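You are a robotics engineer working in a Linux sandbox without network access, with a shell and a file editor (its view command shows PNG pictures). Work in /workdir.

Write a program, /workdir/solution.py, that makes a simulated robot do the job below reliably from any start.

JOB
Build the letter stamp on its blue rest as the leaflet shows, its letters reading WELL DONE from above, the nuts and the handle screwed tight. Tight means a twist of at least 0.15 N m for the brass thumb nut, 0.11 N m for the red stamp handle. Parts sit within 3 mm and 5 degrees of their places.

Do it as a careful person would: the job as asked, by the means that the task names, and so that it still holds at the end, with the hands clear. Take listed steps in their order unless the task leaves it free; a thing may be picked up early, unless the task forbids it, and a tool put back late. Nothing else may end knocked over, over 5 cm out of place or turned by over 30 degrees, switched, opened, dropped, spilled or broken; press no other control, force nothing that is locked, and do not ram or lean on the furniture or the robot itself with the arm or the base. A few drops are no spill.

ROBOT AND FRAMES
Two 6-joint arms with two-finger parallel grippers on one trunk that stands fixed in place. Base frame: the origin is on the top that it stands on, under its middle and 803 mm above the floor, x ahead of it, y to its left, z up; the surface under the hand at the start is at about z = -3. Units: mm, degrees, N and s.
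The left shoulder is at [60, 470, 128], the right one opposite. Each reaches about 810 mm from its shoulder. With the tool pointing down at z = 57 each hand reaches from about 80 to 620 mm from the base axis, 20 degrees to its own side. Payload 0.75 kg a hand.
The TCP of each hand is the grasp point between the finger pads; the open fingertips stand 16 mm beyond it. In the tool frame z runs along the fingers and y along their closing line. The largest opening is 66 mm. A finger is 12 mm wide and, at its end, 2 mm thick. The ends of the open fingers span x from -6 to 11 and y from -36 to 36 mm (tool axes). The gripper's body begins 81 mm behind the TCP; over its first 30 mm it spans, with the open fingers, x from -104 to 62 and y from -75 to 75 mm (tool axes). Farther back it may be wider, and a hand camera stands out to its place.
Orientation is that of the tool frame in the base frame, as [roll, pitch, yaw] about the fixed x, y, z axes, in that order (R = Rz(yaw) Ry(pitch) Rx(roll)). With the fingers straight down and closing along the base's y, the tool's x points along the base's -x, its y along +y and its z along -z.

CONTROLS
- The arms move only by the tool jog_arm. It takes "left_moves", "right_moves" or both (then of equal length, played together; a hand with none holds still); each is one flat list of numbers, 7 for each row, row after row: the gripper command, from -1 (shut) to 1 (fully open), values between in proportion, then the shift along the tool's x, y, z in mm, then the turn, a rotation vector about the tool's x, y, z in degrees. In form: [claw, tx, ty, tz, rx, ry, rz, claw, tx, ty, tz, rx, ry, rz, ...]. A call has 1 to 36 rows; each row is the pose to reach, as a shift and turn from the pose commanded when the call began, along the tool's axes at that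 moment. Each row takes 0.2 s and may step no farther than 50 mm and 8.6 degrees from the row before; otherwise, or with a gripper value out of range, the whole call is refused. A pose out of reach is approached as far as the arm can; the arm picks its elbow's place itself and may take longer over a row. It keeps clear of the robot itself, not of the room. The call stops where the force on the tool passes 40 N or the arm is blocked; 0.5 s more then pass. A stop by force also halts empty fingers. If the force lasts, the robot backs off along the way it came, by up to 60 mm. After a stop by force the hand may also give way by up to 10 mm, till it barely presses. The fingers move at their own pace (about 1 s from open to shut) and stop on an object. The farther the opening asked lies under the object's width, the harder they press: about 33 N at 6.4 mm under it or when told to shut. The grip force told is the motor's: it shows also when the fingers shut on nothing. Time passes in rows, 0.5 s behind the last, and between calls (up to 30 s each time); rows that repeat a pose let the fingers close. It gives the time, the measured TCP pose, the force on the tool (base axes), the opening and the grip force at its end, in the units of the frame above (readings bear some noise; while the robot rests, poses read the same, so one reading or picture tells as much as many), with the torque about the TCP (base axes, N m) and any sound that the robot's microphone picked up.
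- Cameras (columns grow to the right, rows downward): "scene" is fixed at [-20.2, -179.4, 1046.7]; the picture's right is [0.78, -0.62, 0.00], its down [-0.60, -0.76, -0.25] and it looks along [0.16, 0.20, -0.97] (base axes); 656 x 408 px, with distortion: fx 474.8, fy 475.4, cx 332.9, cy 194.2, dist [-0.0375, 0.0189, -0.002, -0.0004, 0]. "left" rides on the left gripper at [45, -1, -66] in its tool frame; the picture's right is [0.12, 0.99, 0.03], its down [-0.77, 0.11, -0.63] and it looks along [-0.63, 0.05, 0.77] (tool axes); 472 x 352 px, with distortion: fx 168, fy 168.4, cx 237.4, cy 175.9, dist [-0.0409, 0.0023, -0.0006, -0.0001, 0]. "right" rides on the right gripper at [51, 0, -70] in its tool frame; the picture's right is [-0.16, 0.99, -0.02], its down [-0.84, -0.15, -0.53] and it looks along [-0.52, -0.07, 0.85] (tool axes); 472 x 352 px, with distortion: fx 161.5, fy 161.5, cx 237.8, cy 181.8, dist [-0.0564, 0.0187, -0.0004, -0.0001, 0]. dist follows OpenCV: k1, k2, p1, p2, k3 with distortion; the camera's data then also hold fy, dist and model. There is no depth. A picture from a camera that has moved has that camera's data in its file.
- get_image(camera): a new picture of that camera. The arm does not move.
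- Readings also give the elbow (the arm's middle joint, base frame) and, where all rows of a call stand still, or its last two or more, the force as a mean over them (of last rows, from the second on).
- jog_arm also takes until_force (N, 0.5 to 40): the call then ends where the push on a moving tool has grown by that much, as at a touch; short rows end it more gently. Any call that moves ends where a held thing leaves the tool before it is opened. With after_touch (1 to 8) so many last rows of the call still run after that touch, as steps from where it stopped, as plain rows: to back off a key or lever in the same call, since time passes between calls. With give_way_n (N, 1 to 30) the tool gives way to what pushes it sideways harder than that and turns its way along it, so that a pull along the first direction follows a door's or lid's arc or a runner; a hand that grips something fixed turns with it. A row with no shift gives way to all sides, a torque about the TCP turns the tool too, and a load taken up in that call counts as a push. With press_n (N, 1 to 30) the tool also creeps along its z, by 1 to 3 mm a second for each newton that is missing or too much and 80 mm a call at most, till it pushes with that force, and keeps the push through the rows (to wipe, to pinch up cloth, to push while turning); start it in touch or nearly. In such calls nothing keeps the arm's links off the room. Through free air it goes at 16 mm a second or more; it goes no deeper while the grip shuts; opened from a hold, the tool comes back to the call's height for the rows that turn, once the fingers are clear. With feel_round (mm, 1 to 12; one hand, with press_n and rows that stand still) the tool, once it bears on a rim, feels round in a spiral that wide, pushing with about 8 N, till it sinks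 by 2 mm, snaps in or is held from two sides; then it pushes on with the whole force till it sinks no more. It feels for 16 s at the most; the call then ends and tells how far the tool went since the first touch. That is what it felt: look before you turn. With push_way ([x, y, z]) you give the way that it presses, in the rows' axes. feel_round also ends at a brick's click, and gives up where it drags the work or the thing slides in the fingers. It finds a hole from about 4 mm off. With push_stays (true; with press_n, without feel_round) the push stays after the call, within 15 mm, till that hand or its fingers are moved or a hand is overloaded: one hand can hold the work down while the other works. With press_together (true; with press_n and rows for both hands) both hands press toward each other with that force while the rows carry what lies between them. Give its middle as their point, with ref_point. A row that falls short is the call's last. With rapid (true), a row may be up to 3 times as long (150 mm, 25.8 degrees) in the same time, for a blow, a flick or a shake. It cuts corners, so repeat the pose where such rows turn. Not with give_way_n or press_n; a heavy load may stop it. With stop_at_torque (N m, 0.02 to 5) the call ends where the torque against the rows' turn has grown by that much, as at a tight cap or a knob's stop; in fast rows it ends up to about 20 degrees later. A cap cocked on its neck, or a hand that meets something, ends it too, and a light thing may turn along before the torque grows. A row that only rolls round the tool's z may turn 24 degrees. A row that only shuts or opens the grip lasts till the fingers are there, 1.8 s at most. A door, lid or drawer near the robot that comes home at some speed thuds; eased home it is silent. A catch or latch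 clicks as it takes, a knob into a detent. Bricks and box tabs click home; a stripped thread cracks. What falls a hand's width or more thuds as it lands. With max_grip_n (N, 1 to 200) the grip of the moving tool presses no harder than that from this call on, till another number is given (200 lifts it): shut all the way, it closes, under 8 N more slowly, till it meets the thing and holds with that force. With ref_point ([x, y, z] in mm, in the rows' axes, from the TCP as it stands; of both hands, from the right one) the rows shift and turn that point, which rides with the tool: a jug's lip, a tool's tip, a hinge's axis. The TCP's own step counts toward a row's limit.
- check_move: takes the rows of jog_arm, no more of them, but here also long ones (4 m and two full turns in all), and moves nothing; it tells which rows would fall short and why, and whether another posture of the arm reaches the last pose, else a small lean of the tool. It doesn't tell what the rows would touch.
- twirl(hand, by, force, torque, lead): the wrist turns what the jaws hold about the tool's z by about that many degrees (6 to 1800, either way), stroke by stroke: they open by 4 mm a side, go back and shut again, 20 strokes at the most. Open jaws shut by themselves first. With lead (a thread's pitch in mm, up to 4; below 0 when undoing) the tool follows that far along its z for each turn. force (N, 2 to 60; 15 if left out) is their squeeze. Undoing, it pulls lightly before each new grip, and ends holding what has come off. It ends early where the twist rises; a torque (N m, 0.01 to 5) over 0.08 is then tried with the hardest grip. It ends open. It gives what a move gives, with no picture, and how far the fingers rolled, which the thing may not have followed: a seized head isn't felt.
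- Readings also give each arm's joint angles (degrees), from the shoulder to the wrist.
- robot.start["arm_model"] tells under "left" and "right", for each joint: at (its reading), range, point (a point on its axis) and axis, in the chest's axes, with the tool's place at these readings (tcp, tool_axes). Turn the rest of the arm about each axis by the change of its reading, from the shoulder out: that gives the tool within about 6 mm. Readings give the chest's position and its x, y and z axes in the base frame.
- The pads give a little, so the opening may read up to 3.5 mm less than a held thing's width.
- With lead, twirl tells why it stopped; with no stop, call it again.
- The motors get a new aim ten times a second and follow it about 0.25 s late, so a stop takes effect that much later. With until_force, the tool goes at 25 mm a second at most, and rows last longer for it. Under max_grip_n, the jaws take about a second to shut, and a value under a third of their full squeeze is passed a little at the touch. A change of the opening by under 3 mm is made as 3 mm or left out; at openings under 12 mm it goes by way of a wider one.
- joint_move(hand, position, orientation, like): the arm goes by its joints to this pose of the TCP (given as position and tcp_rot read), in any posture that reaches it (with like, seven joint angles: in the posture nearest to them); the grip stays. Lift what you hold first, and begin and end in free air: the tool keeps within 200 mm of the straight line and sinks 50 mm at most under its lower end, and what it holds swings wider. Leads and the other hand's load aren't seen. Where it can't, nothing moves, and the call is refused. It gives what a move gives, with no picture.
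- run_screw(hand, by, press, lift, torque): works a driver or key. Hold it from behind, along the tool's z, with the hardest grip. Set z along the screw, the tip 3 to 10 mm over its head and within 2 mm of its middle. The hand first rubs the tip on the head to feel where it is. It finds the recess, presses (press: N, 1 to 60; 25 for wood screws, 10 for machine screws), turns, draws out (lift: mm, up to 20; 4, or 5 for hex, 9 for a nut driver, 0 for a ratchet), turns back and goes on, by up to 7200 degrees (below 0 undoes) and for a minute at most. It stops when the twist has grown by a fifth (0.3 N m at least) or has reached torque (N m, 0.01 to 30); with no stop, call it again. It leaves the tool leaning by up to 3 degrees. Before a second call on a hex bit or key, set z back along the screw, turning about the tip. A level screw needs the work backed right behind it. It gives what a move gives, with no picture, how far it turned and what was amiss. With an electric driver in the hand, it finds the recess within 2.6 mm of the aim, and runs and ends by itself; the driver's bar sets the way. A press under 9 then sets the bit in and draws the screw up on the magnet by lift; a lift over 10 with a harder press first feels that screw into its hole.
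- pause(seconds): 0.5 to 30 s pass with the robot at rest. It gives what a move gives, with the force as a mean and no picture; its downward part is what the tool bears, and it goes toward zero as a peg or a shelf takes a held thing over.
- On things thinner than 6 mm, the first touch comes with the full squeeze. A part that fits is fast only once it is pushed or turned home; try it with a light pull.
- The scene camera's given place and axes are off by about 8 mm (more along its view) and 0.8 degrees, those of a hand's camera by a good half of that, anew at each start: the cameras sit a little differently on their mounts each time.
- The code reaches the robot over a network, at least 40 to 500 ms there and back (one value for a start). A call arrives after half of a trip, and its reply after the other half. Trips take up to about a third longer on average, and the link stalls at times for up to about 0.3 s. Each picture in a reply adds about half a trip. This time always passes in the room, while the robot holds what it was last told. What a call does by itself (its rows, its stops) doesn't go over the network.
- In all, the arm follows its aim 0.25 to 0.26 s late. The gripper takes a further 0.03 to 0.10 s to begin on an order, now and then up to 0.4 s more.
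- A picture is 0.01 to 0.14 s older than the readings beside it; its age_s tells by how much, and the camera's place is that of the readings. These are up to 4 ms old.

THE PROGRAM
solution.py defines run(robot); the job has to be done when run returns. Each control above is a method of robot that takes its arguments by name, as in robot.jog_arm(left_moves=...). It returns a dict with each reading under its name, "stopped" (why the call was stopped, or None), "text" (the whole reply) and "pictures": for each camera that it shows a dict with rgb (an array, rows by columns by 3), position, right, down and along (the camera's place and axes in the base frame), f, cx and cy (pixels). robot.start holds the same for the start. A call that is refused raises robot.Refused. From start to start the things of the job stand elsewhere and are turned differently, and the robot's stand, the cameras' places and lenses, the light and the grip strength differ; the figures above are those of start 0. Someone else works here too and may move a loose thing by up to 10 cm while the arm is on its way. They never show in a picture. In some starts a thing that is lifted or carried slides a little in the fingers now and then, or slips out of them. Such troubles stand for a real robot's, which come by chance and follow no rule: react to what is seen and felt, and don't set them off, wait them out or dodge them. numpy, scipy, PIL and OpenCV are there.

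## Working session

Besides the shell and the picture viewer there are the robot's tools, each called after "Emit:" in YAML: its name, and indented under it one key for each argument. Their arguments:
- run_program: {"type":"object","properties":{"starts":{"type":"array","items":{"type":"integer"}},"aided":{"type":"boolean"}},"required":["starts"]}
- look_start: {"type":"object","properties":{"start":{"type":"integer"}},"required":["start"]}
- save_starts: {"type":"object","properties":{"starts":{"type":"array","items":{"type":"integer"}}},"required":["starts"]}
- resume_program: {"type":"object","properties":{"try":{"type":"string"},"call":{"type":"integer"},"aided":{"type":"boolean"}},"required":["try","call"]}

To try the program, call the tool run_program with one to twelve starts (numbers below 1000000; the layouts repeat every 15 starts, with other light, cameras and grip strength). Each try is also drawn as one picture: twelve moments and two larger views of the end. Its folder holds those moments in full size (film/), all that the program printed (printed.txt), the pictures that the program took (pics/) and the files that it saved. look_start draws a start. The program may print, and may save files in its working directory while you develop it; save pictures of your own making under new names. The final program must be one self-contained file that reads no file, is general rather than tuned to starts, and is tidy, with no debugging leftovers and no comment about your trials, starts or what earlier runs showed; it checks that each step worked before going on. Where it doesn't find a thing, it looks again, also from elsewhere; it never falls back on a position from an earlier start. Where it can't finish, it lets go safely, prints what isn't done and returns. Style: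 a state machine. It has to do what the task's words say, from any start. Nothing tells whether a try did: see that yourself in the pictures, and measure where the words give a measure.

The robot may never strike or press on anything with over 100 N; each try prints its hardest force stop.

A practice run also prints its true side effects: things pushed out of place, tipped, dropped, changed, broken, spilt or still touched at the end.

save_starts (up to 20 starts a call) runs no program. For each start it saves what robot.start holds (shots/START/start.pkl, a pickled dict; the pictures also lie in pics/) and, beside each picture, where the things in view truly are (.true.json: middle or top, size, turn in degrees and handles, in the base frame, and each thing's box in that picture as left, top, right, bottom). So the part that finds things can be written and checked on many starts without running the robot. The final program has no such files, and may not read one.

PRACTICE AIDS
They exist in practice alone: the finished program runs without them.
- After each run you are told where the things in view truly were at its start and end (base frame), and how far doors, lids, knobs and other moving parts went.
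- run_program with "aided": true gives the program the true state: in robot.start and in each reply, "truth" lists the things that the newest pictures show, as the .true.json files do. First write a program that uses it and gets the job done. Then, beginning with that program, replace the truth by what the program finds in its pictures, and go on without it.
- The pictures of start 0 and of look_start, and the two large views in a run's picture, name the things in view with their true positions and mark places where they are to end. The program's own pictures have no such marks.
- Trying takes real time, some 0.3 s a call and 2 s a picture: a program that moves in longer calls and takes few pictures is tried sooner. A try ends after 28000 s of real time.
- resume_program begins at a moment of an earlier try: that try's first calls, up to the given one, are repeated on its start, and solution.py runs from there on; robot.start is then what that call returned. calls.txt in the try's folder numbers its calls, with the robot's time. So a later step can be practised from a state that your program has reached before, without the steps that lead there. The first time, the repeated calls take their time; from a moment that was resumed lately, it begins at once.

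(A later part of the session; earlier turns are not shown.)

```bash
cd /workdir && cat src/f_hand.py src/h_parts.py src/i_bench.py
```

```text
# ------------------------------------------------------------------ moving

DOWN = pose(rotation=np.diag([-1.0, 1, -1]))
TIP = 16.0
PAD_MIDDLE, PINCH = 3.0, 4.5
WIDEST = 66.0
WRIST_LIMIT = 173.0
TRAVEL_HEIGHT = 108.0
TRUNK_CLEAR = 150.0


class Trouble(Exception):
    """A step did not go as it should."""


class OutOfReach(Trouble):
    """The arm cannot get there."""


class Hand(Arm):
    """Moves an arm to true poses, leading each joint by as much as it trails its command.

    How far the joints trail, and where exactly the command stands, is learnt from each move.
    """

    def __init__(self, robot, belief, side):
        super().__init__(belief, side, robot.start)
        self.robot, self.reply, self.claw = robot, robot.start, 1.0
        self.drive = Belief()
        self.drive.reset("friction", (0.06, 0.15, 0.12, 0.06, 0.08, 0.06, 0.1))
        self.drive.reset("droop", (0.001, 0.15, 0.1, 0.001, 0.03, 0.001, 0.1))
        self.lose_aim()

    def call(self, name, **arguments):
        self.reply = getattr(self.robot, name)(**arguments)
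        self.take(self.reply)
        return self.reply

    def lose_aim(self):
        """After a call that sets the command by itself, it is known only roughly."""
        self.aim = self.ease()
        self.drive.reset("aim", (4, 4, 8, 1, 1, 1))

    def trail(self, angles, ways):
        """By how much the joints trail their commands when they move these ways."""
        reach = (abs(self.linkage.load(angles)[1]) - 5) / 2.5 * np.eye(6)[1]
        friction = self.drive["friction"] + (0.2, 0.68, 0.46, 0.2, 0.25, 0.2, 0.22)
        droop = self.drive["droop"] + (0, -0.8, -0.46, 0, 0, 0, -0.3)
        return droop[:6] + droop[6] * reach + ways * (friction[:6] + friction[6] * reach)

    def learn_trail(self, moved):
        to_joints = np.linalg.inv(self.linkage.slope(self.angles)[1])

        def miss():
            aim = self.aim @ nudge(self.drive["aim"])
            ahead = np.r_[aim[:3, 3] - self.read[:3, 3], turn_of(aim @ inv(self.read))]
            return to_joints @ ahead - self.trail(self.angles, self.ways * moved)

        scatter = to_joints * (0.45, 0.45, 0.45, 0.17, 0.17, 0.17)
        floor = np.where(moved, 0.06, (0.25, 0.9, 0.5, 0.25, 0.3, 0.25))
        self.drive.loosen("aim", (0.1, 0.1, 0.1, 0.02, 0.02, 0.02))
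        self.drive.learn(miss, np.linalg.inv(scatter @ scatter.T), np.zeros(6), floor)
        self.aim = self.aim @ nudge(self.drive["aim"])
        self.drive.mean[self.drive.slots["aim"]] = 0

    def angles_for(self, goal, angles=None, unwind=True):
        """The readings at which the tool truly is at the goal, or None if it is out of reach.

        Unless it may unwind, the wrist rather stays at its limit than swings all the way round.
        """
        angles = self.angles if angles is None else angles
        for _ in range(3):
            angles = self.linkage.solve(goal @ inv(self.pose(angles)) @ self.linkage.chain(angles)[0], angles)
            if angles is None:
                return None
        return np.r_[angles[:5], np.clip(wrap(angles[5]) if unwind else angles[5], -WRIST_LIMIT, WRIST_LIMIT)]

    def jog(self, aims, **options):
        """Command a run of poses, one a row; tells False if the torque asked for ended it."""
        while aims:
            rows = [np.r_[self.claw, six_of(inv(self.aim) @ aim)] for aim in aims[:36]]
            rows = list(itertools.takewhile(lambda row: norm(row[4:]) < 170, rows))
            reply = self.call("jog_arm", **{self.side + "_moves": np.ravel(rows).round(4).tolist()}, **options)
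            self.aim, aims = aims[len(rows) - 1], aims[len(rows):]
            if reply["stopped"]:
                self.lose_aim()
                if "torque" in reply["stopped"]:
                    return False
                raise Trouble(reply["stopped"])
            if any("out of reach" in key for key in reply):
                self.lose_aim()
                raise OutOfReach("the %s hand fell short" % self.side)
        return True

    def line(self, start, goal, step):
        """Joint angles along a straight, eased line to the goal, up to so many mm a row."""
        end = self.angles_for(goal, start, unwind=min(goal[2, 3], self.pose(start)[2, 3]) > TRAVEL_HEIGHT - 15)
        if end is None:
            raise OutOfReach("a place is out of the %s hand's reach" % self.side)
        first, last = (self.linkage.chain(angles)[0] for angles in (start, end))
        length = norm(last[:3, 3] - first[:3, 3])
        swing = max(norm(turn_of(inv(first) @ last)), norm(self.linkage.slope(start)[1][3:] @ (end - start)))
        count = int(max(1.6 * length / step, swing / 5, 1 + np.sqrt(length) / 1.4)) + 1
        path = [start]
        for share in (1 - np.cos(np.pi * np.arange(1, count + 1) / count)) / 2:
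            between = self.linkage.chain(start + share * (end - start))[0]
            between[:3, 3] = first[:3, 3] + share * (last[:3, 3] - first[:3, 3])
            path.append(self.linkage.solve(between, path[-1]))
            if path[-1] is None:
                raise OutOfReach("the way is out of the %s hand's reach" % self.side)
        return path[1:]

    def follow(self, path, **options):
        """Run through these joint angles, one set a row; tells which joints moved freely at the end."""
        aims, anchor, turned_at = [], self.angles, self.angles
        self.ways = self.ways * 0.5
        for angles in path:
            ways = np.where(abs(angles - anchor) > 0.03, np.sign(angles - anchor), self.ways)
            turned_at = np.where(ways != self.ways, anchor, turned_at)
            anchor, self.ways = np.where(abs(angles - anchor) > 0.03, angles, anchor), ways
            aims.append(self.linkage.chain(angles + self.trail(angles, ways))[0])
        self.jog(aims + aims[-1:], **options)
        return (self.angles - turned_at) * self.ways > 0.3

    def move(self, *goals, step=35.0, free=True):
        """Go through the goals; free tells that the hand touches nothing at the end."""
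        path = [self.angles]
        for goal in goals:
            path += self.line(path[-1], goal, step)
        moved = self.follow(path[1:])
        if free:
            self.learn_trail(moved)

    def travel(self, goal, height=TRAVEL_HEIGHT, detour=False):
        """Go to the goal above everything on the table; by a detour if the trunk is in the way."""
        start = self.pose()
        rise, over = (flat(z=max(height - end[2, 3], 0)) @ end for end in (start, goal))
        way = [rise] if rise[2, 3] - start[2, 3] > 3 else []
        nearest = min(np.linspace(rise[:3, 3], over[:3, 3]), key=lambda spot: norm(spot[:2]))
        if detour:
            way += [flat(x=max(TRUNK_CLEAR + 60 - end[0, 3], 0)) @ end for end in (rise, over)]
        elif norm(nearest[:2]) < min(TRUNK_CLEAR, norm(start[:2, 3]), norm(goal[:2, 3])) - 10:
            way.append(pose((TRUNK_CLEAR, nearest[1], nearest[2]), rise[:3, :3]))
        try:
            self.move(*way, over, *([goal] if over[2, 3] > goal[2, 3] else []))
        except OutOfReach:
            if detour:
                raise
            self.travel(goal, height, detour=True)

    def lift(self, by, **options):
        self.move(flat(z=by) @ self.pose(), **options)

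    def ease(self):
        """The command that leaves the arm where it is, pressing on nothing."""
        self.ways = np.zeros(6)
        return self.linkage.chain(self.angles + self.trail(self.angles, self.ways))[0]

    def twist(self, by):
        """Roll the wrist alone, clockwise as seen from above."""
        start = self.ease()
        start = start @ flat(yaw=yaw_of(inv(start) @ self.aim))
        self.jog([start @ flat(yaw=angle) for angle in np.linspace(0, by, 3 + int(abs(by) / 23))[1:]])

    def swing(self, by, rate, **options):
        """Turn what the pads hold about its own axis, pressing it down lightly if clockwise."""
        path = [self.angles]
        for angle in np.linspace(0, by, 2 + int(abs(by) / rate))[1:]:
            depth = min(angle / 10, 3) + THREAD_PITCH * angle / 360 if by > 0 else 0
            path.append(self.linkage.solve(self.read @ flat(PAD_MIDDLE, 0, depth, angle) @ flat(-PAD_MIDDLE), path[-1]))
            if path[-1] is None:
                raise OutOfReach("the %s hand cannot turn here" % self.side)
        self.follow(path[1:], rapid=rate > 8, **options)

    def torque(self):
        return self.reply[self.side + "_moment"][2]

    def open_to(self, width, **options):
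        rows = 2 + int(abs(width - self.opening) / 12)
        self.claw = float(np.clip(2 * width / WIDEST - 1, -1, 1))
        self.jog([self.ease()] * rows, **options)


# ------------------------------------------------------------------- parts

UPRIGHT = np.eye(4)


class Part:
    """A part whose pose is kept relative to what carries it: the table, another part or a hand.

    It is laid out shelf above the table; fallen, it may lie at one of the tilts and show a sole
    of another colour. Its place in the stamp is home, a point of its base. It is gripped across
    its y axis, with the fingertips at the height tip, and meets its base entry above its place.
    """

    side, shelf, sole, tilts = "right", 0.0, 0.0, ()
    shaky, size_doubt = 1.0, 0.05
    period, yaws, shifts = 180, (0, 180), (0, 15, -15, 30, -30)
    opening = parting = WIDEST
    sink, play, torque, letter = 4.0, 0.5, None, None

    def __init__(self, belief, base=None, home=None):
        self.belief, self.base, self.home = belief, base, home
        self.carrier, self.seat, self.offset = None, np.zeros(3), UPRIGHT
        self.rise, self.tight = 0.0, False
        self.hint, self.troubles, self.set_downs, self.failed_grips = None, 0, 0, []
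        belief.reset((self, "size"), [self.size_doubt])

    @property
    def large(self):
        return self.shape.radius > 50

    @property
    def known(self):
        return self.carrier is not None and self.carrier.known

    @property
    def placed(self):
        return self.carrier is not None and self.carrier is self.base

    @property
    def done(self):
        return self.placed and (self.tight or not self.torque)

    def scale(self):
        return 1 + self.belief["scale"][0] / 100

    def size(self):
        """The scale at which it appears in pictures, where rounded edges mislead."""
        return self.scale() + self.belief[self, "size"][0] / 100

    def pose(self):
        return self.carrier.pose() @ pose(self.seat * self.scale()) @ self.offset @ nudge(self.belief[self])

    def point(self, x=0.0, y=0.0, z=0.0):
        """The pose of a point of the part, given in nominal mm."""
        return self.pose() @ pose(np.multiply((x, y, z), self.scale()))

    def target(self):
        return self.base.point(*self.home)

    def off_place(self):
        return (inv(self.target()) @ self.pose())[:3, 3]

    def found_in_place(self):
        """Whether it was found in its place, or on the thread above it."""
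        x, y, z = self.off_place()
        turned = abs(wrap(yaw_of(inv(self.target()) @ self.pose()), 180 if self.letter in (None, "O", "N") else 360))
        return np.hypot(x, y) < 3 and tilt_of(self.pose()) < 3 and (z < self.entry + 2 if self.torque else z < 3 and turned < 10)

    def put(self, carrier, seat, offset, spread):
        self.carrier, self.seat, self.offset = carrier, np.array(seat, float), offset
        self.belief.reset(self, spread)

    def put_in_place(self):
        """It sits in its place, or as far up its thread as it has still to be turned."""
        spread = (0.3, 0.3, 0.3, 0.2, 0.2, 12) if self.torque else (self.play, self.play, 0.3, 0.2, 0.2, 1.5)
        self.put(self.base, self.home, flat(z=max(self.rise, 0)), spread)

    def lose(self):
        self.hint, self.carrier, self.tight = self.pose()[:2, 3], None, False

    def slack(self):
        """How far it may have slid since it was last seen."""
        if isinstance(self.carrier, Hand):
            return np.array([3.0, 0.2, 4.0, 0.3, 3.0, 0.5])
        if self.placed and self.torque:
            return np.array([0.7, 0.7, 0.7, 0.1, 0.1, 12])
        reach = 2 * self.play if self.placed else 4.0
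        return np.array([reach, reach, 0.2, 0.1, 0.1, min(50 * reach / self.shape.radius, 8)])


class Rest(Part):
    name, shape, colour, skin = "rest", rest_shape(), (-151, 0.32), polygon(74)


class Frame(Part):
    name, shape, colour, skin = "frame", frame_shape(), (60, 0.16), polygon(10) * (8, 1)
    shelf, width, tip, entry, play = RUNNER_TOP, FRAME_WIDTH, 1.0, WALL_TOP - LEDGE_TOP, 1.2


class Plate(Part):
    name, shape, colour, skin = "plate", plate_shape(), (30, 0.5), polygon(36) * (2.5, 1)
    shelf, width, tip, entry = RUNNER_TOP, PLATE_WIDTH, -1.0, STUD_TOP - COLLAR_TOP


class Block(Part):
    COLOURS = {"W": (9, 0.68), "E": (51, 0.71), "L": (111, 0.52), "D": (-140, 0.45), "O": (26, 0.67), "N": (-71, 0.37)}
    side, skin = "left", np.vstack([rectangle(14.2, width) for width in (3, 8, 13)])
    shelf, shaky, size_doubt, period, shifts = BOARD_TOP, 12.0, 1.0, 90, (PAD_MIDDLE,)
    sole, tilts = STEM_WIDTH, (22, 45, 65, 85, 112, 140, 180)
    width, tip, entry, opening, parting = 16.3, STEM_TOP + 2, STEM_TOP, 31.0, 23.0

    def __init__(self, belief, base, home, letter):
        super().__init__(belief, base, home)
        self.name, self.letter = "letter " + letter, letter
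        self.shape, self.colour = block_shape(letter), self.COLOURS[letter]


class Nut(Part):
    name, shape, colour, skin = "nut", nut_shape(), (47, 0.66), polygon(15)
    shaky, size_doubt, period, yaws, shifts = 12.0, 1.0, 1, range(0, 360, 36), (PAD_MIDDLE,)
    width, tip, entry, opening, parting = 21.0, 4.0, STUD_TOP - COLLAR_TOP - PLATE_THICK, 30.0, 37.0
    shelf, sink, torque, notch = BOARD_TOP, 1.2, 0.15, 6.0


class Handle(Nut):
    name, shape, colour, skin = "handle", handle_shape(), (7, 0.7), polygon(22)
    width, tip, entry, opening, parting = 30.0, 25.0, PLATE_STUD_TOP - PLATE_THICK, 44.0, 46.0
    tilts, sink, torque, notch = (30, 55, 79, 100, 125), 3.5, 0.11, 2.0


# --------------------------------------------------------------- the bench

SIDES = {"left": 1, "right": -1}
SEARCH_SPOTS = [(x, y) for x in (15, 100, 185, 270) for y in (-230, 230)] + [(135, 0), (185, 0), (270, 0)]


class Bench:
    """Both hands and all the parts; looks at them, and looks for them."""

    def __init__(self, robot):
        self.robot, self.belief = robot, Belief()
        belief = self.belief
        belief.reset("scale", [3.0])
        self.table = Table(belief)
        self.hands = {side: Hand(robot, belief, side) for side in ("right", "left")}
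        self.rest = Rest(belief)
        self.frame = Frame(belief, self.rest, (0, 0, LEDGE_TOP))
        self.plate = Plate(belief, self.frame, (0, 0, COLLAR_TOP))
        self.blocks = [Block(belief, self.frame, (*slot_place(row, column), FRAME_THICK - STEM_TOP), letter)
                       for row, word in enumerate(("WELL", "DONE")) for column, letter in enumerate(word)]
        self.nuts = [Nut(belief, self.frame, (x, 0, COLLAR_TOP + PLATE_THICK)) for x in (-STUD_AT, STUD_AT)]
        self.handle = Handle(belief, self.plate, (0, 0, PLATE_THICK))
        self.steps = [self.frame, *self.blocks, self.plate, *self.nuts, self.handle]
        self.parts = [self.rest] + self.steps
        self.hand, self.view = self.hands["right"], None

    def use(self, side):
        """Work on with this hand, with the other one out of the way; None clears both."""
        for other, hand in self.hands.items():
            parking = flat(280, 310 * SIDES[other], 135) @ DOWN
            if other != side and norm(hand.pose()[:3, 3] - parking[:3, 3]) > 40:
                hand.travel(parking)
        self.hand = self.hands.get(side, self.hand)

    def holder(self):
        """The hand that holds a part, if one does."""
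        return next((part.carrier for part in self.parts if isinstance(part.carrier, Hand)), None)

    def stamp(self):
        return [self.rest] + [part for part in (self.frame, self.plate) if part.placed]

    def look(self, *parts):
        """Take a picture and learn from it; returns those of the parts that are not where they should show."""
        side = self.hand.side
        self.view = View(self.hand, self.robot.get_image(camera=side)["pictures"][side], self.parts)
        if self.hand is not self.holder():
            fit = Fit(self.view, self.view.fingers)
            if fit.support > 0.5 and fit.surprise < 5:
                fit.accept()
        return [part for part in parts if not self.track(part)]

    def track(self, part):
        fit = Fit(self.view, part)
        if fit.count < 20:
            return True
        if fit.support < 0.62 or fit.surprise > 3.5:
            firm = self.belief.cov.copy()
            self.belief.loosen(part, part.slack())
            slid = Fit(self.view, part)
            if slid.support > max(0.45, fit.support + (0.05 if fit.surprise < 4.5 else -0.05)):
                fit = slid
            else:
                self.belief.cov = firm
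        if fit.support > 0.45 and fit.surprise < 6:
            fit.accept()
            return True
        return False

    @staticmethod
    def vantage(spot, height, yaw):
        """A tool pose from which the camera sees the spot between the fingers."""
        return flat(*spot[:2], height, yaw) @ DOWN @ flat(x=-15)

    def find(self, part):
        """Look for the part, first where it was last seen, then all over the table."""
        if part.known:
            part.lose()
        known = [other.pose()[:2, 3] for other in self.steps if other.carrier is self.table and other.side == part.side]
        near = known[-1] if known else (185, 0) if part is self.rest else (100, 230 * SIDES[part.side])
        spots = SEARCH_SPOTS if part.hint is None else SEARCH_SPOTS + [tuple(part.hint)]
        spots = sorted(spots, key=lambda spot: norm(np.subtract(spot, near if part.hint is None else part.hint)))
        for again in (False, True):
            least, untried, tried, yaw = 0.46 if part.hint is None else 0.3, [], [], 50 * ((again + part.troubles + 1) % 3 - 1)
            for spot in spots:
                if self.go_over(spot, 130, yaw, part.side):
                    least = max(least - 0.06, 0.2)
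                    untried = sorted(untried + self.guesses(part, spot, 130, self.floor_at(spot, part))[:3], key=by_score)
                while untried and untried[-1][0] > least:
                    guess = untried.pop()[1]
                    if all(norm(guess[:2, 3] - other) > 15 for other in tried):
                        tried.append(guess[:2, 3])
                        if self.examine(part, guess, yaw, again or part.hint is not None):
                            return
                        part.carrier = None
        raise Trouble("the %s is nowhere to be seen" % part.name)

    def go_over(self, spot, height, yaw, side):
        """Look down on the spot with the nearer free hand; tells whether it could."""
        free = [other for other, hand in self.hands.items() if hand is not self.holder()]
        self.use(max(free, key=lambda other: SIDES[other] * (spot[1] + 140 * SIDES[side])))
        goal = self.vantage(spot, height, yaw)
        goal[:2, 3] *= max(1, 125 / norm(goal[:2, 3]))
        self.hand.claw = 1.0
        try:
            self.hand.travel(goal, height)
        except OutOfReach:
            return False
        self.look()
        return True

    def floor_at(self, spot, part):
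        """The height at which the part would lie at the spot: on its board, unless it has strayed."""
        floor = self.table.pose()[2, 3] + part.shelf
        if part.hint is None:
            return floor
        under = [other.point(*other.shape.middle)[2, 3] - 3 for other in self.stamp() if other.known and other is not part
                 and other.shape.hides(np.array([0, 0, 1e4]), apply(inv(other.pose()), [(*spot, floor - 50)]))[0]]
        return max([floor - part.shelf / 3] + under)

    def guesses(self, part, spot, reach, floor):
        """Poses near the spot at which the part may stand, the likeliest first; its twin is left out."""
        eye, top = self.view.camera()[:3, 3], part.shape.middle
        twins = [unit(apply(other.pose(), top) - eye) for other in self.steps if other.known and other is not part and other.name == part.name]
        return [(score, placed) for score, placed in Chart(self.view, part, (*spot, floor + top[2]), reach).upright(floor)
                if all(norm(unit(apply(placed, top) - eye) - twin) > 0.06 for twin in twins)]

    def examine(self, part, guess, yaw, strayed):
        """Look closely at a guess, and take it as the part's pose if it proves right.

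        A part that may have strayed can lie at any height or tilt, so it takes a second view.
        """
        spot, height, yaw = guess[:2, 3], *((115, wrap(yaw_of(guess) + 90, 180)) if part.large else (95, yaw))
        if not self.go_over(spot, height, yaw, part.side):
            return False
        floor, tilt = self.floor_at(spot, part), 4 if strayed and part.large and part.shelf else 0.1
        spread = (2.5, 2.5, 0.02 if part is self.rest else 8 if strayed else 2.5, tilt, tilt, 3 if part.large else 7)
        guesses = self.guesses(part, spot, 25, floor)[:3]
        fit = next(filter(self.is_right, (self.try_pose(part, placed, spread) for _, placed in guesses)), None)
        if not fit and strayed and part.tilts and guesses:
            fit = self.try_fallen(part, guesses[0][1])
        if not fit:
            return False
        if not part.large:
            fit.floor[6] = 4.0  # From afar, a shadow is easily taken for part of it.
        if tilt_of(part.pose()) < 1:
            self.belief.loosen(part, (30, 30, 0, 0, 0, 10))
        fit.accept()
        return not strayed or (self.go_over(part.pose()[:2, 3], height, yaw + 55, part.side) and not self.look(part))

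    def try_pose(self, part, placed, spread):
        """The fit of the part from about this pose, turned as its letter or the stamp's axes ask."""
        turned = read_letter(self.view, part, placed)[2] if part.letter else 180 * (part.large and abs(wrap(yaw_of(placed) + 90)) > 90)
        part.put(self.table, (0, 0, 0), inv(self.table.pose()) @ placed @ flat(yaw=turned), spread)
        return Fit(self.view, part)

    def is_right(self, fit):
        """Whether the part's edges, colour and letter are there."""
        part, placed = fit.thing, self.view.camera() @ fit.placed
        if fit.count < 25 or fit.support < 0.5 or fit.support + (fit.marks if fit.edges.marks.any() else 0.55) < 1 + fit.surprise / 30:
            return False
        if part.letter:
            match, *reading = read_letter(self.view, part, placed)
            if match < 0.75 or reading != [part.letter, 0]:
                return False
        return np.percentile(likeness(face_values(self.view, part, placed, part.skin[None]), part.colour), 25) > 0.2

    def try_fallen(self, part, guess):
        """The best fit of the part lying at any tilt where the guess shows, if there is a fair one."""
        if part.letter:
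            match, letter, _ = read_letter(self.view, part, guess)
            if match > 0.7 and letter != part.letter:
                return None
        spread, rated = (5, 5, 5, 8, 8, 15), []
        for cover, placed in Chart(self.view, part, apply(guess, part.shape.middle / 2), 20).fallen():
            fit = self.try_pose(part, placed, spread)
            facing = max(-unit(fit.placed[:3, 3]) @ fit.placed[:3, 2], 0) if part.letter else 0
            on_its_side = abs(tilt_of(placed) - 85) < 10
            if fit.support > 0.47:
                rated.append((cover + fit.support + facing * (fit.marks - 0.5) + 0.08 * on_its_side, placed))
        return self.try_pose(part, max(rated, key=by_score)[1], spread) if rated else None
```

```bash
cd /workdir && cat src/c_belief.py src/d_things.py src/e_view.py src/g_find.py
```

```text
# ------------------------------------------------------------------ belief

class Belief:
    """One Gaussian over all that is only roughly known: the arms' errors, the cameras'
    mounts, the parts' common scale and each thing's pose. Entries are kept by key."""

    def __init__(self):
        self.mean, self.cov, self.slots = np.zeros(0), np.zeros((0, 0)), {}
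        self.asked = set()

    def __getitem__(self, key):
        self.asked.add(key)
        return self.mean[self.slots[key]]

    def reset(self, key, spread):
        """Start the entry afresh: zero, give or take the spread."""
        if key not in self.slots:
            self.slots[key] = len(self.mean) + np.arange(len(spread))
            self.mean = np.pad(self.mean, (0, len(spread)))
            self.cov = np.pad(self.cov, (0, len(spread)))
        self.fade(key, spread, 0.0)

    def fade(self, key, spread, kept):
        """Forget all but a share of what was learnt about the entry."""
        slot = self.slots[key]
        self.mean[slot] *= kept
        self.cov[slot] *= kept
        self.cov[:, slot] *= kept
        self.loosen(key, np.multiply(spread, np.sqrt(1 - kept ** 2)))

    def loosen(self, key, spread):
        slot = self.slots[key]
        self.cov[slot, slot] += np.square(spread)

    def slope(self, function):
        """The function's value and its derivative by the entries that it reads."""
        self.asked = set()
        value = function()
        slope = np.zeros((len(value), len(self.mean)))
        for i in np.concatenate([self.slots[key] for key in self.asked]):
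            self.mean[i] += 0.01
            slope[:, i] = (function() - value) / 0.01
            self.mean[i] -= 0.01
        return value, slope

    def learn(self, function, weight, pull, floor):
        """Take in that the function's value is about zero (an iterated Kalman step).

        weight and pull are the measurement's normal equations, floor its least error.
        """
        before = self.mean.copy()
        for _ in range(4):
            value, slope = self.slope(function)
            spread = slope @ self.cov @ slope.T + np.diag(np.square(floor))
            gain = self.cov @ slope.T @ np.linalg.inv(np.eye(len(value)) + weight @ spread)
            after = before + gain @ (pull - weight @ (value + slope @ (before - self.mean)))
            change, self.mean = abs(after - self.mean).max(), after
            if change < 0.5:
                break
        self.cov = self.cov - gain @ weight @ slope @ self.cov
        self.cov = (self.cov + self.cov.T) / 2


class Table:
    known = True

    def __init__(self, belief):
        self.belief = belief
        belief.reset(self, [4.0])

    def pose(self):
        return flat(z=self.belief[self][0] - 4.0)


class Fingers:
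    """A hand's fingers as a thing to be seen."""

    name, shaky = "fingers", 1.0

    def __init__(self, hand):
        self.pose, self.shape = hand.pose, finger_shape(hand.opening)

    @staticmethod
    def scale():
        return 1.0

    size = scale


class Linkage:
    """The kinematics of one arm, from its told model."""

    JOINTS = [0, 1, 3, 4, 5, 6]

    def __init__(self, model, chest):
        self.at, self.range, points, axes = (np.array(model[key], float)[self.JOINTS]
                                             for key in ("at", "range", "point", "axis"))
        self.points, self.axes = points + chest, unit(axes)
        self.tool = pose(np.add(model["tcp"], chest), Rotation.from_matrix(np.transpose(model["tool_axes"])).as_matrix())

    def chain(self, angles):
        """The tool's pose, and each joint's axis and a point on it."""
        rotation, shift, axes, points = np.eye(3), np.zeros(3), [], []
        for axis, point, angle in zip(self.axes, self.points, angles - self.at):
            axes.append(rotation @ axis)
            points.append(rotation @ point + shift)
            rotation = rotation @ turn(axis * angle)
            shift = points[-1] - rotation @ point
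        return pose(shift, rotation) @ self.tool, np.array(axes), np.array(points)

    def slope(self, angles):
        """The tool's pose, and its shift and turn for a degree of each joint."""
        tool, axes, points = self.chain(angles)
        return tool, np.vstack([np.radians(np.cross(axes, tool[:3, 3] - points).T), axes.T])

    def load(self, angles):
        """Roughly the torque of the arm's own weight at each joint, in N m."""
        tool, axes, points = self.chain(angles)
        torques = np.zeros(6)
        for joint, end in ((1, points[2]), (2, points[4]), (4, tool[:3, 3])):
            lever = (points[joint] + end) / 2 - points[:joint + 1]
            torques[:joint + 1] += 0.0075 * (lever[:, 0] * axes[:joint + 1, 1] - lever[:, 1] * axes[:joint + 1, 0])
        return torques

    def solve(self, goal, angles):
        """Joint angles near the given ones that reach the goal, or None; the last joint is left free."""
        weights = np.array([1, 1, 1, 4, 4, 4.0])
        for _ in range(60):
            tool, slope = self.slope(angles)
            miss = np.r_[goal[:3, 3] - tool[:3, 3], turn_of(goal @ inv(tool))] * weights
            if norm(miss) < 0.003:
                return angles
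            slope = slope * weights[:, None]
            step = np.linalg.solve(slope.T @ slope + 0.01 * np.eye(6), slope.T @ miss)
            angles = angles + step * min(1, 20 / abs(step).max())
            angles[:5] = np.clip(angles[:5], *self.range[:5].T)
        return None


class Arm:
    """Where a hand and its camera truly are: the readings, corrected by the believed errors."""

    PLAY = (0.25, 0.25, 0.25, 0.1, 0.1, 0.1)
    known = True

    def __init__(self, belief, side, start):
        self.belief, self.side = belief, side
        self.linkage = Linkage(start["arm_model"][side], np.round(start["chest position"]))
        belief.reset((side, "joints"), (0.9, 0.9, 0.9, 2.4, 1.5, 2.2))
        belief.reset((side, "sag"), (0.001, 0.15, 0.2, 0.4, 0.4, 0.001))
        belief.reset((side, "stand"), (3.0, 3.0, 2.5, 0.5, 0.5, 0.3))
        belief.reset((side, "mount"), (3.0, 3.0, 8.0, 0.4, 0.4, 0.4))
        belief.reset((side, "play"), self.PLAY)
        self.read = None
        self.take(start)
        self.mount = inv(self.read) @ Picture(start["pictures"][side]).told

    def take(self, reply):
        """Take over the readings of a reply."""
        rotation = Rotation.from_euler("xyz", reply[self.side + "_tcp_rot"], degrees=True).as_matrix()
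        self.opening = reply[self.side + "_width"]
        self.read_at(pose(reply[self.side + "_position"], rotation),
                     np.array(reply[self.side + "_joint angles"], float)[Linkage.JOINTS])

    def read_at(self, tool, angles):
        """Take over a reading of the tool's pose, which is finer than that of the angles."""
        if self.read is not None:
            travel = norm(six_of(inv(self.read) @ tool) * (1, 1, 1, 2, 2, 2))
            self.belief.fade((self.side, "play"), self.PLAY, np.exp(-travel / 60))
        solved = self.linkage.solve(tool, angles)
        self.read, self.angles = tool, angles if solved is None or abs(solved - angles).max() > 1 else solved
        self.load = self.linkage.load(self.angles)

    def pose(self, angles=None):
        angles, load = (self.angles, self.load) if angles is None else (angles, self.linkage.load(angles))
        joints, sag, stand, play = (self.belief[self.side, key] for key in ("joints", "sag", "stand", "play"))
        shoulder = pose(self.linkage.points[0])
        return shoulder @ nudge(stand) @ inv(shoulder) @ self.linkage.chain(angles + joints + sag * load)[0] @ nudge(play)

    def camera(self):
        return self.pose() @ self.mount @ nudge(self.belief[self.side, "mount"])


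# ------------------------------------------------------------------ seeing

GAMMA = 2.2


class Edges:
    """A thing's edge points in a picture, and the picture's contrast across each of them.

    slope tells how far each point moves across its edge, in pixels, when the thing shifts
    (mm) or turns (degrees) in the camera's axes or grows (percent).
    """

    def __init__(self, view, thing, placed, scale):
        picture = self.picture = view.picture
        points, along, tint, seen = thing.shape.seen_from(inv(placed)[:3, 3] / scale)
        spots = apply(placed, points * scale)
        arms = spots - apply(placed, thing.shape.middle * scale)
        pixels = picture.project(spots)
        keep = np.flatnonzero(seen & (spots[:, 2] > 20) & (norm(spots) < 270) & picture.inside(pixels, 4))
        if thing is not view.fingers:
            keep = keep[~thing.shape.hides(inv(placed)[:3, 3] / scale, points[keep])]
            keep = keep[~view.hidden(spots[keep], thing)]
        self.pixels, self.tint, spots, arms = pixels[keep], tint[keep], spots[keep], arms[keep]
        self.marks = np.isin(keep, np.flatnonzero(thing.shape.rows[:, 16]))
        self.along = unit(picture.project(spots + 0.2 * along[keep] @ placed[:3, :3].T) - self.pixels)
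        self.across = np.c_[-self.along[:, 1], self.along[:, 0]]
        shift = ((picture.project(spots[:, None] + 0.01 * np.eye(3)) - self.pixels[:, None]) * self.across[:, None]).sum(2) * 100
        self.slope = np.c_[shift, np.radians(np.cross(arms, shift)), (shift * arms).sum(1) / 100]
        apart = self.pixels[None] - self.pixels[:, None]
        gap, lengthwise = (abs((apart * way[:, None]).sum(2)) for way in (self.across, self.along))
        crowded = (gap > 0.5) & (gap < 2.2) & (lengthwise < 4) & (abs(self.along @ self.along.T) > 0.95)
        self.trust = np.where(crowded.any(1), 0.2, 1.0)

    def scan(self, reach):
        steps = np.arange(-reach - 0.5, reach + 0.6, 0.5)
        line = self.pixels[:, None] + steps[:, None] * self.across[:, None]
        values = sum(self.picture.sample(line + aside * self.along[:, None]) for aside in (-1.3, 0, 1.3)) / 3
        if reach < 6:  # A blurred edge is steepest at its true place only in linear light.
            level = values.mean(1, keepdims=True) + 10
            values = level / GAMMA * (np.maximum(values + 10, 0) / level) ** GAMMA
        fall = values[:, :-2] - values[:, 2:]
        self.contrast = np.where(self.tint.any(1)[:, None], np.maximum((fall * self.tint[:, None]).sum(2), 0), 0.7 * norm(fall))
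        self.steps, self.reach = steps[1:-1], reach
        self.strength = self.contrast ** 2 / (self.contrast ** 2 + self.picture.faint ** 2)

    def search(self, mean, cov, prior_mean, prior_weight, chance):
        """The change of pose that puts most points on contrast, by narrowing random draws."""
        strength = (self.strength + 0.5 * self.contrast / (self.contrast + 25)) * np.sqrt(self.trust)[:, None]
        best = mean
        for _ in range(7):
            blur = np.sqrt(np.median(((self.slope @ cov) * self.slope).sum(1))) / 2
            wide = ndimage.maximum_filter1d(strength, 1 + 2 * int(blur), axis=1)
            wide = ndimage.gaussian_filter1d(wide, blur + 0.5, axis=1)
            draws = mean + chance.standard_normal((1500, 7)) @ np.linalg.cholesky(cov + 1e-6 * np.eye(7)).T
            places = np.clip(np.rint((draws @ self.slope.T + self.reach) * 2).astype(int), 0, len(self.steps) - 1)
            off = draws - prior_mean
            score = wide[np.arange(len(wide)), places].sum(1) - 0.3 * ((off @ prior_weight) * off).sum(1)
            order = np.argsort(-score)[:30]
            best, mean, cov = draws[order[:5]].mean(0), draws[order].mean(0), np.cov(draws[order].T) * 1.3
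            if blur < 0.3:
                break
        return best

    def match(self, expected, tolerance):
        """For each point the offset of the clearest edge near the expected one, and its weight."""
        before, here, after = self.contrast[:, :-2], self.contrast[:, 1:-1], self.contrast[:, 2:]
        places = self.steps[1:-1] + np.clip(0.25 * (before - after) / np.minimum(before - 2 * here + after, -1e-6), -1, 1)
        score = (here >= before) * (here > after) * np.sqrt(here) * np.exp(-0.5 * ((places - expected[:, None]) / tolerance) ** 2)
        pick = np.arange(len(score)), score.argmax(1)
        near = np.maximum(0, 1 - ((places[pick] - expected) / (2 * tolerance)) ** 2) ** 2
        return places[pick], self.strength[:, 1:-1][pick] * near * (score[pick] > 0) * self.trust


class Fit:
    """A thing's pose in a camera's axes that best explains the picture, given the belief."""

    PIXEL_ERROR = 0.4

    def __init__(self, view, thing):
        self.view, self.thing = view, thing
        self.placed, self.scale = inv(view.camera()) @ thing.pose(), thing.size()
        self.floor = np.r_[0.06, 0.06, 0.15, np.multiply((0.15, 0.15, 0.1), thing.shaky), 0.15 * np.sqrt(thing.shaky)]
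        self.count, self.support, self.marks, self.surprise = 0, 0.0, 1.0, 0.0
        slope = view.belief.slope(self.miss)[1]
        cov = slope @ view.belief.cov @ slope.T + np.diag(self.floor ** 2)
        prior_weight, moved = np.linalg.inv(cov), np.zeros(7)
        for share in (1.0, 0.2, 0.0):
            edges = self.edges = Edges(view, thing, self.placed, self.scale)
            if len(edges.pixels) < 10:
                return
            doubt = share * np.sqrt(np.percentile(((edges.slope @ cov) * edges.slope).sum(1), 90))
            edges.scan(int(min(3.5 * doubt + 4, 50)))
            step = np.zeros(7)
            if doubt > 0.9:
                step = edges.search(step, cov * (1.3 * share) ** 2, -moved, prior_weight, view.chance)
            for tolerance in (1.5, 1.0, 0.7, 0.6) if share else (0.7, 0.6):
                offsets, weights = edges.match(edges.slope @ step, tolerance)
                weighted = edges.slope.T * weights / self.PIXEL_ERROR ** 2
                self.weight = weighted @ edges.slope
                step = np.linalg.solve(self.weight + prior_weight, weighted @ offsets - prior_weight @ moved)
            self.pull = weighted @ offsets - self.weight @ step
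            middle = apply(self.placed, thing.shape.middle * self.scale) + step[:3]
            self.scale *= 1 + step[6] / 100
            self.placed = pose(middle, turn(step[3:6]) @ self.placed[:3, :3]) @ pose(-thing.shape.middle * self.scale)
            moved += step
        self.weights = weights
        self.count, self.support = edges.trust.sum(), weights.sum() / edges.trust.sum()
        if edges.marks.any():
            self.marks = weights[edges.marks].sum() / edges.trust[edges.marks].sum()
        self.surprise = np.sqrt(moved @ prior_weight @ moved)

    def miss(self):
        """How the believed pose and scale differ from the fitted ones."""
        believed, size, middle = inv(self.view.camera()) @ self.thing.pose(), self.thing.size(), self.thing.shape.middle
        return np.r_[apply(believed, middle * size) - apply(self.placed, middle * self.scale),
                     turn_of(believed @ inv(self.placed)), 100 * (size / self.scale - 1)]

    def accept(self):
        self.view.belief.learn(self.miss, self.weight, self.pull, self.floor)


class View:
    """A picture from a hand's camera; it holds until that hand moves."""

    def __init__(self, arm, data, things):
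        self.belief, self.camera, self.things = arm.belief, arm.camera, things
        self.picture, self.fingers = Picture(data), Fingers(arm)
        self.chance = np.random.default_rng(0)
        arm.read_at(self.picture.told @ inv(arm.mount), arm.angles)

    def hidden(self, spots, looked_for):
        """Which points, in the camera's axes, lie behind the fingers or another thing."""
        hidden, camera = np.zeros(len(spots), bool), self.camera()
        for thing in [self.fingers] + [thing for thing in self.things if thing.known and thing is not looked_for]:
            back = inv(thing.pose()) @ camera
            hidden |= thing.shape.hides(back[:3, 3] / thing.scale(), apply(back, spots) / thing.scale(),
                                        1.0 if thing is self.fingers else -0.3)
        return hidden

    def clear(self):
        """An image that is 1 where the fingers leave the view clear."""
        picture, back = self.picture, inv(self.fingers.pose()) @ self.camera()
        pixels = np.dstack(np.meshgrid(np.arange(2, picture.width, 4), np.arange(2, picture.height, 4)))
        hidden = self.fingers.shape.hides(back[:3, 3], apply(back, 300 * picture.rays(pixels)), 2.0)
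        return cv2.resize(np.float32(~hidden).reshape(pixels.shape[:2]), (picture.width, picture.height))


# ----------------------------------------------------------------- finding

def by_score(guess):
    return guess[0]


def chroma(rgb):
    """Colours as complex numbers: the angle is the hue, the length the saturation."""
    return rgb @ np.exp(1j * np.radians([0, 120, 240])) / (np.maximum(rgb.max(-1), 0) + 8)


def likeness(rgb, colour):
    """From 0 to 1: how like a colour, given as hue and saturation, these values are."""
    hue, saturation = colour
    off = chroma(rgb) * np.exp(-1j * np.radians(hue)) - saturation
    glare = 0.7 * (rgb[..., 1] > 235)
    return np.maximum((1 + (off.real / (0.1 + 0.4 * saturation)) ** 2 + (off.imag / 0.17) ** 2) ** -2, glare)


def face_values(view, part, placed, points):
    """The picture at a grid of points on the top of a part at this pose."""
    points = np.insert(points, 2, part.shape.middle[2], axis=-1) * part.size()
    return view.picture.sample(view.picture.project(apply(inv(view.camera()) @ placed, points)))


def read_letter(view, block, placed):
    """How well the likeliest letter matches the top of a block, that letter, and its turn."""
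    ticks = np.arange(-20, 21) / 2
    face = face_values(view, block, placed, np.dstack(np.meshgrid(ticks, ticks))) @ np.float32([0.3, 0.5, 0.2])
    matches = []
    for letter, quarters in itertools.product(STROKES, range(4)):
        sheet = np.rot90(cv2.GaussianBlur(np.float32(glyph(letter)), None, 12)[60:-60:10, 60:-60:10], -quarters)
        match = cv2.matchTemplate(face, sheet * (-1 if letter in DARK_LETTERS else 1), cv2.TM_CCOEFF_NORMED)
        matches.append((match.max(), letter, 90 * quarters % (180 if letter in "ON" else 360)))
    return max(matches)


class Chart:
    """A picture laid flat on a level plane, with holes and the borders of a part's colour marked in it."""

    WAYS = 16

    def __init__(self, view, part, middle, reach):
        self.view, self.part, self.middle = view, part, np.array(middle, float)
        self.grain = 2.0 if part.large else 0.75
        self.margin = int((part.shape.radius + 10) / self.grain)
        self.cells = int(reach / self.grain)
        spots = apply(inv(view.camera()), self.grid(self.cells + self.margin))
        pixels = view.picture.project(spots)
        self.rgb = cv2.GaussianBlur(view.picture.sample(pixels), None, 0.6)
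        seen = (view.picture.sample(pixels, view.clear()) > 0.5) & view.picture.inside(pixels) & (spots[..., 2] > 20)
        like, shade = np.float32(likeness(self.rgb, part.colour)), np.log(np.maximum(self.rgb, 0) + 20)

        def moved(image, way):
            return np.roll(image, -np.rint([way.real, way.imag]).astype(int), (0, 1))

        def differs(first, second):
            change = np.square(first - second).sum(2)
            return change / (change + 0.06)

        dip = ndimage.maximum_filter(ndimage.black_tophat(shade.mean(2), 11), 3) ** 2
        self.holes = np.where(seen, dip / (dip + 0.1), np.float32(0.2))
        self.borders = []
        for way in np.exp(2j * np.pi * np.arange(self.WAYS) / self.WAYS):
            border = differs(shade, moved(shade, 4 * way)) * (1 - 0.6 * differs(moved(shade, 1.5j * way), moved(shade, -1.5j * way)))
            self.borders.append(np.where(seen & moved(seen, 4 * way), like * border, np.float32(0.08)))

    def grid(self, cells):
        ticks = np.arange(-cells, cells + 1) * self.grain
        x, y = np.meshgrid(ticks, ticks, indexing="ij")
        return np.dstack([x, y, 0 * x]) + self.middle

    def shifted(self, placed, cell):
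        return flat(*np.subtract(cell, self.cells) * self.grain) @ placed

    def cover(self, placed):
        """The cells that the part covers at this pose; and the eye and the cells in the part's axes."""
        eye, plane = (apply(inv(placed), points) / self.part.scale() for points in (self.view.camera()[:3, 3], self.grid(self.margin)))
        return self.part.shape.hides(eye, (2 * plane - eye).reshape(-1, 3)).reshape(plane.shape[:2]), eye, plane

    def match(self, placed):
        """How well the part's outline and holes fit, for each shift of it from this upright pose."""
        mask, _, plane = self.cover(placed)
        depth = ndimage.distance_transform_edt(mask)
        inward = np.gradient(ndimage.gaussian_filter(np.float32(mask), 1.5))
        ring = np.argwhere((depth > 1.9) & (depth < 2.9))
        ring = ring[np.argsort(np.arctan2(*(ring - ring.mean(0)).T))][::1 + len(ring) // 90]
        size, sides = 2 * self.cells + 1, ([], [], [], [])
        for i, j in ring:
            way = np.degrees(np.arctan2(-inward[1][i, j], -inward[0][i, j]))
            sides[round((way - yaw_of(placed)) / 90) % 4].append(self.borders[round(way / 360 * self.WAYS)][i:i + size, j:j + size])
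        score = np.mean([np.log(sum(side) / len(side) + 1e-3) for side in sides if side], axis=0)
        for hole in self.part.shape.holes:
            i, j = np.unravel_index(norm(plane - hole).argmin(), mask.shape)
            score += np.log(self.holes[i:i + size, j:j + size] + 0.2) / len(self.part.shape.holes) / 2
        return np.exp(score)

    def upright(self, floor):
        """The likeliest poses of the part standing on the floor, each with its score."""
        poses = [flat(*self.middle[:2], floor, yaw) for yaw in range(0, self.part.period, 5 if self.part.large else 15)]
        scores = np.array([self.match(placed) for placed in poses])
        best = scores.max(0)
        peaks = np.argwhere(best == ndimage.maximum_filter(best, 11))
        peaks = sorted(map(tuple, peaks), key=lambda peak: -best[peak])[:6]
        return [(best[i, j], self.shifted(poses[scores[:, i, j].argmax()], (i, j))) for i, j in peaks]

    def fallen(self):
        """The poses, at any tilt, that best cover the patch of the part's colour in the middle, each with its score."""
        part, middle = self.part, self.cells + self.margin
        core = self.rgb[middle - 12:middle + 13, middle - 12:middle + 13]
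        like = likeness(core, part.colour)
        if np.percentile(like, 75) < 0.3:
            return []
        body = chroma(np.median(core[like >= np.percentile(like, 60)], axis=0))
        off = (chroma(self.rgb) - body) * np.exp(-1j * np.angle(body))
        patch = ndimage.grey_closing(1 / (1 + ((off.real / 0.17) ** 2 + (off.imag / 0.1) ** 2) ** 2), 5)

        def guess(placed):
            mask, eye, plane = self.cover(placed)
            sole = abs(eye + (plane - eye) * eye[2] / (eye[2] - plane[..., 2:])).max(2) < part.sole / 2 * (eye[2] < 0)
            inside = mask & ~sole
            around = ndimage.maximum_filter(mask, 9) & ~inside
            scores = cv2.matchTemplate(np.float32(patch), np.float32(inside / inside.sum() - around / around.sum()), cv2.TM_CCORR)
            return scores.max(), self.shifted(placed, np.unravel_index(scores.argmax(), scores.shape))

        found = []
        for tilt in part.tilts:
            guesses = [guess(flat(*self.middle, yaw) @ leaning(tilt) @ flat(*-part.shape.middle / 2, spin))
                       for yaw in range(0, 360, 15) for spin in range(0, part.period, 45)]
            found += sorted(guesses, key=by_score)[-6:]
        return [(score, placed) for score, placed in found if score > 0.35]
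```

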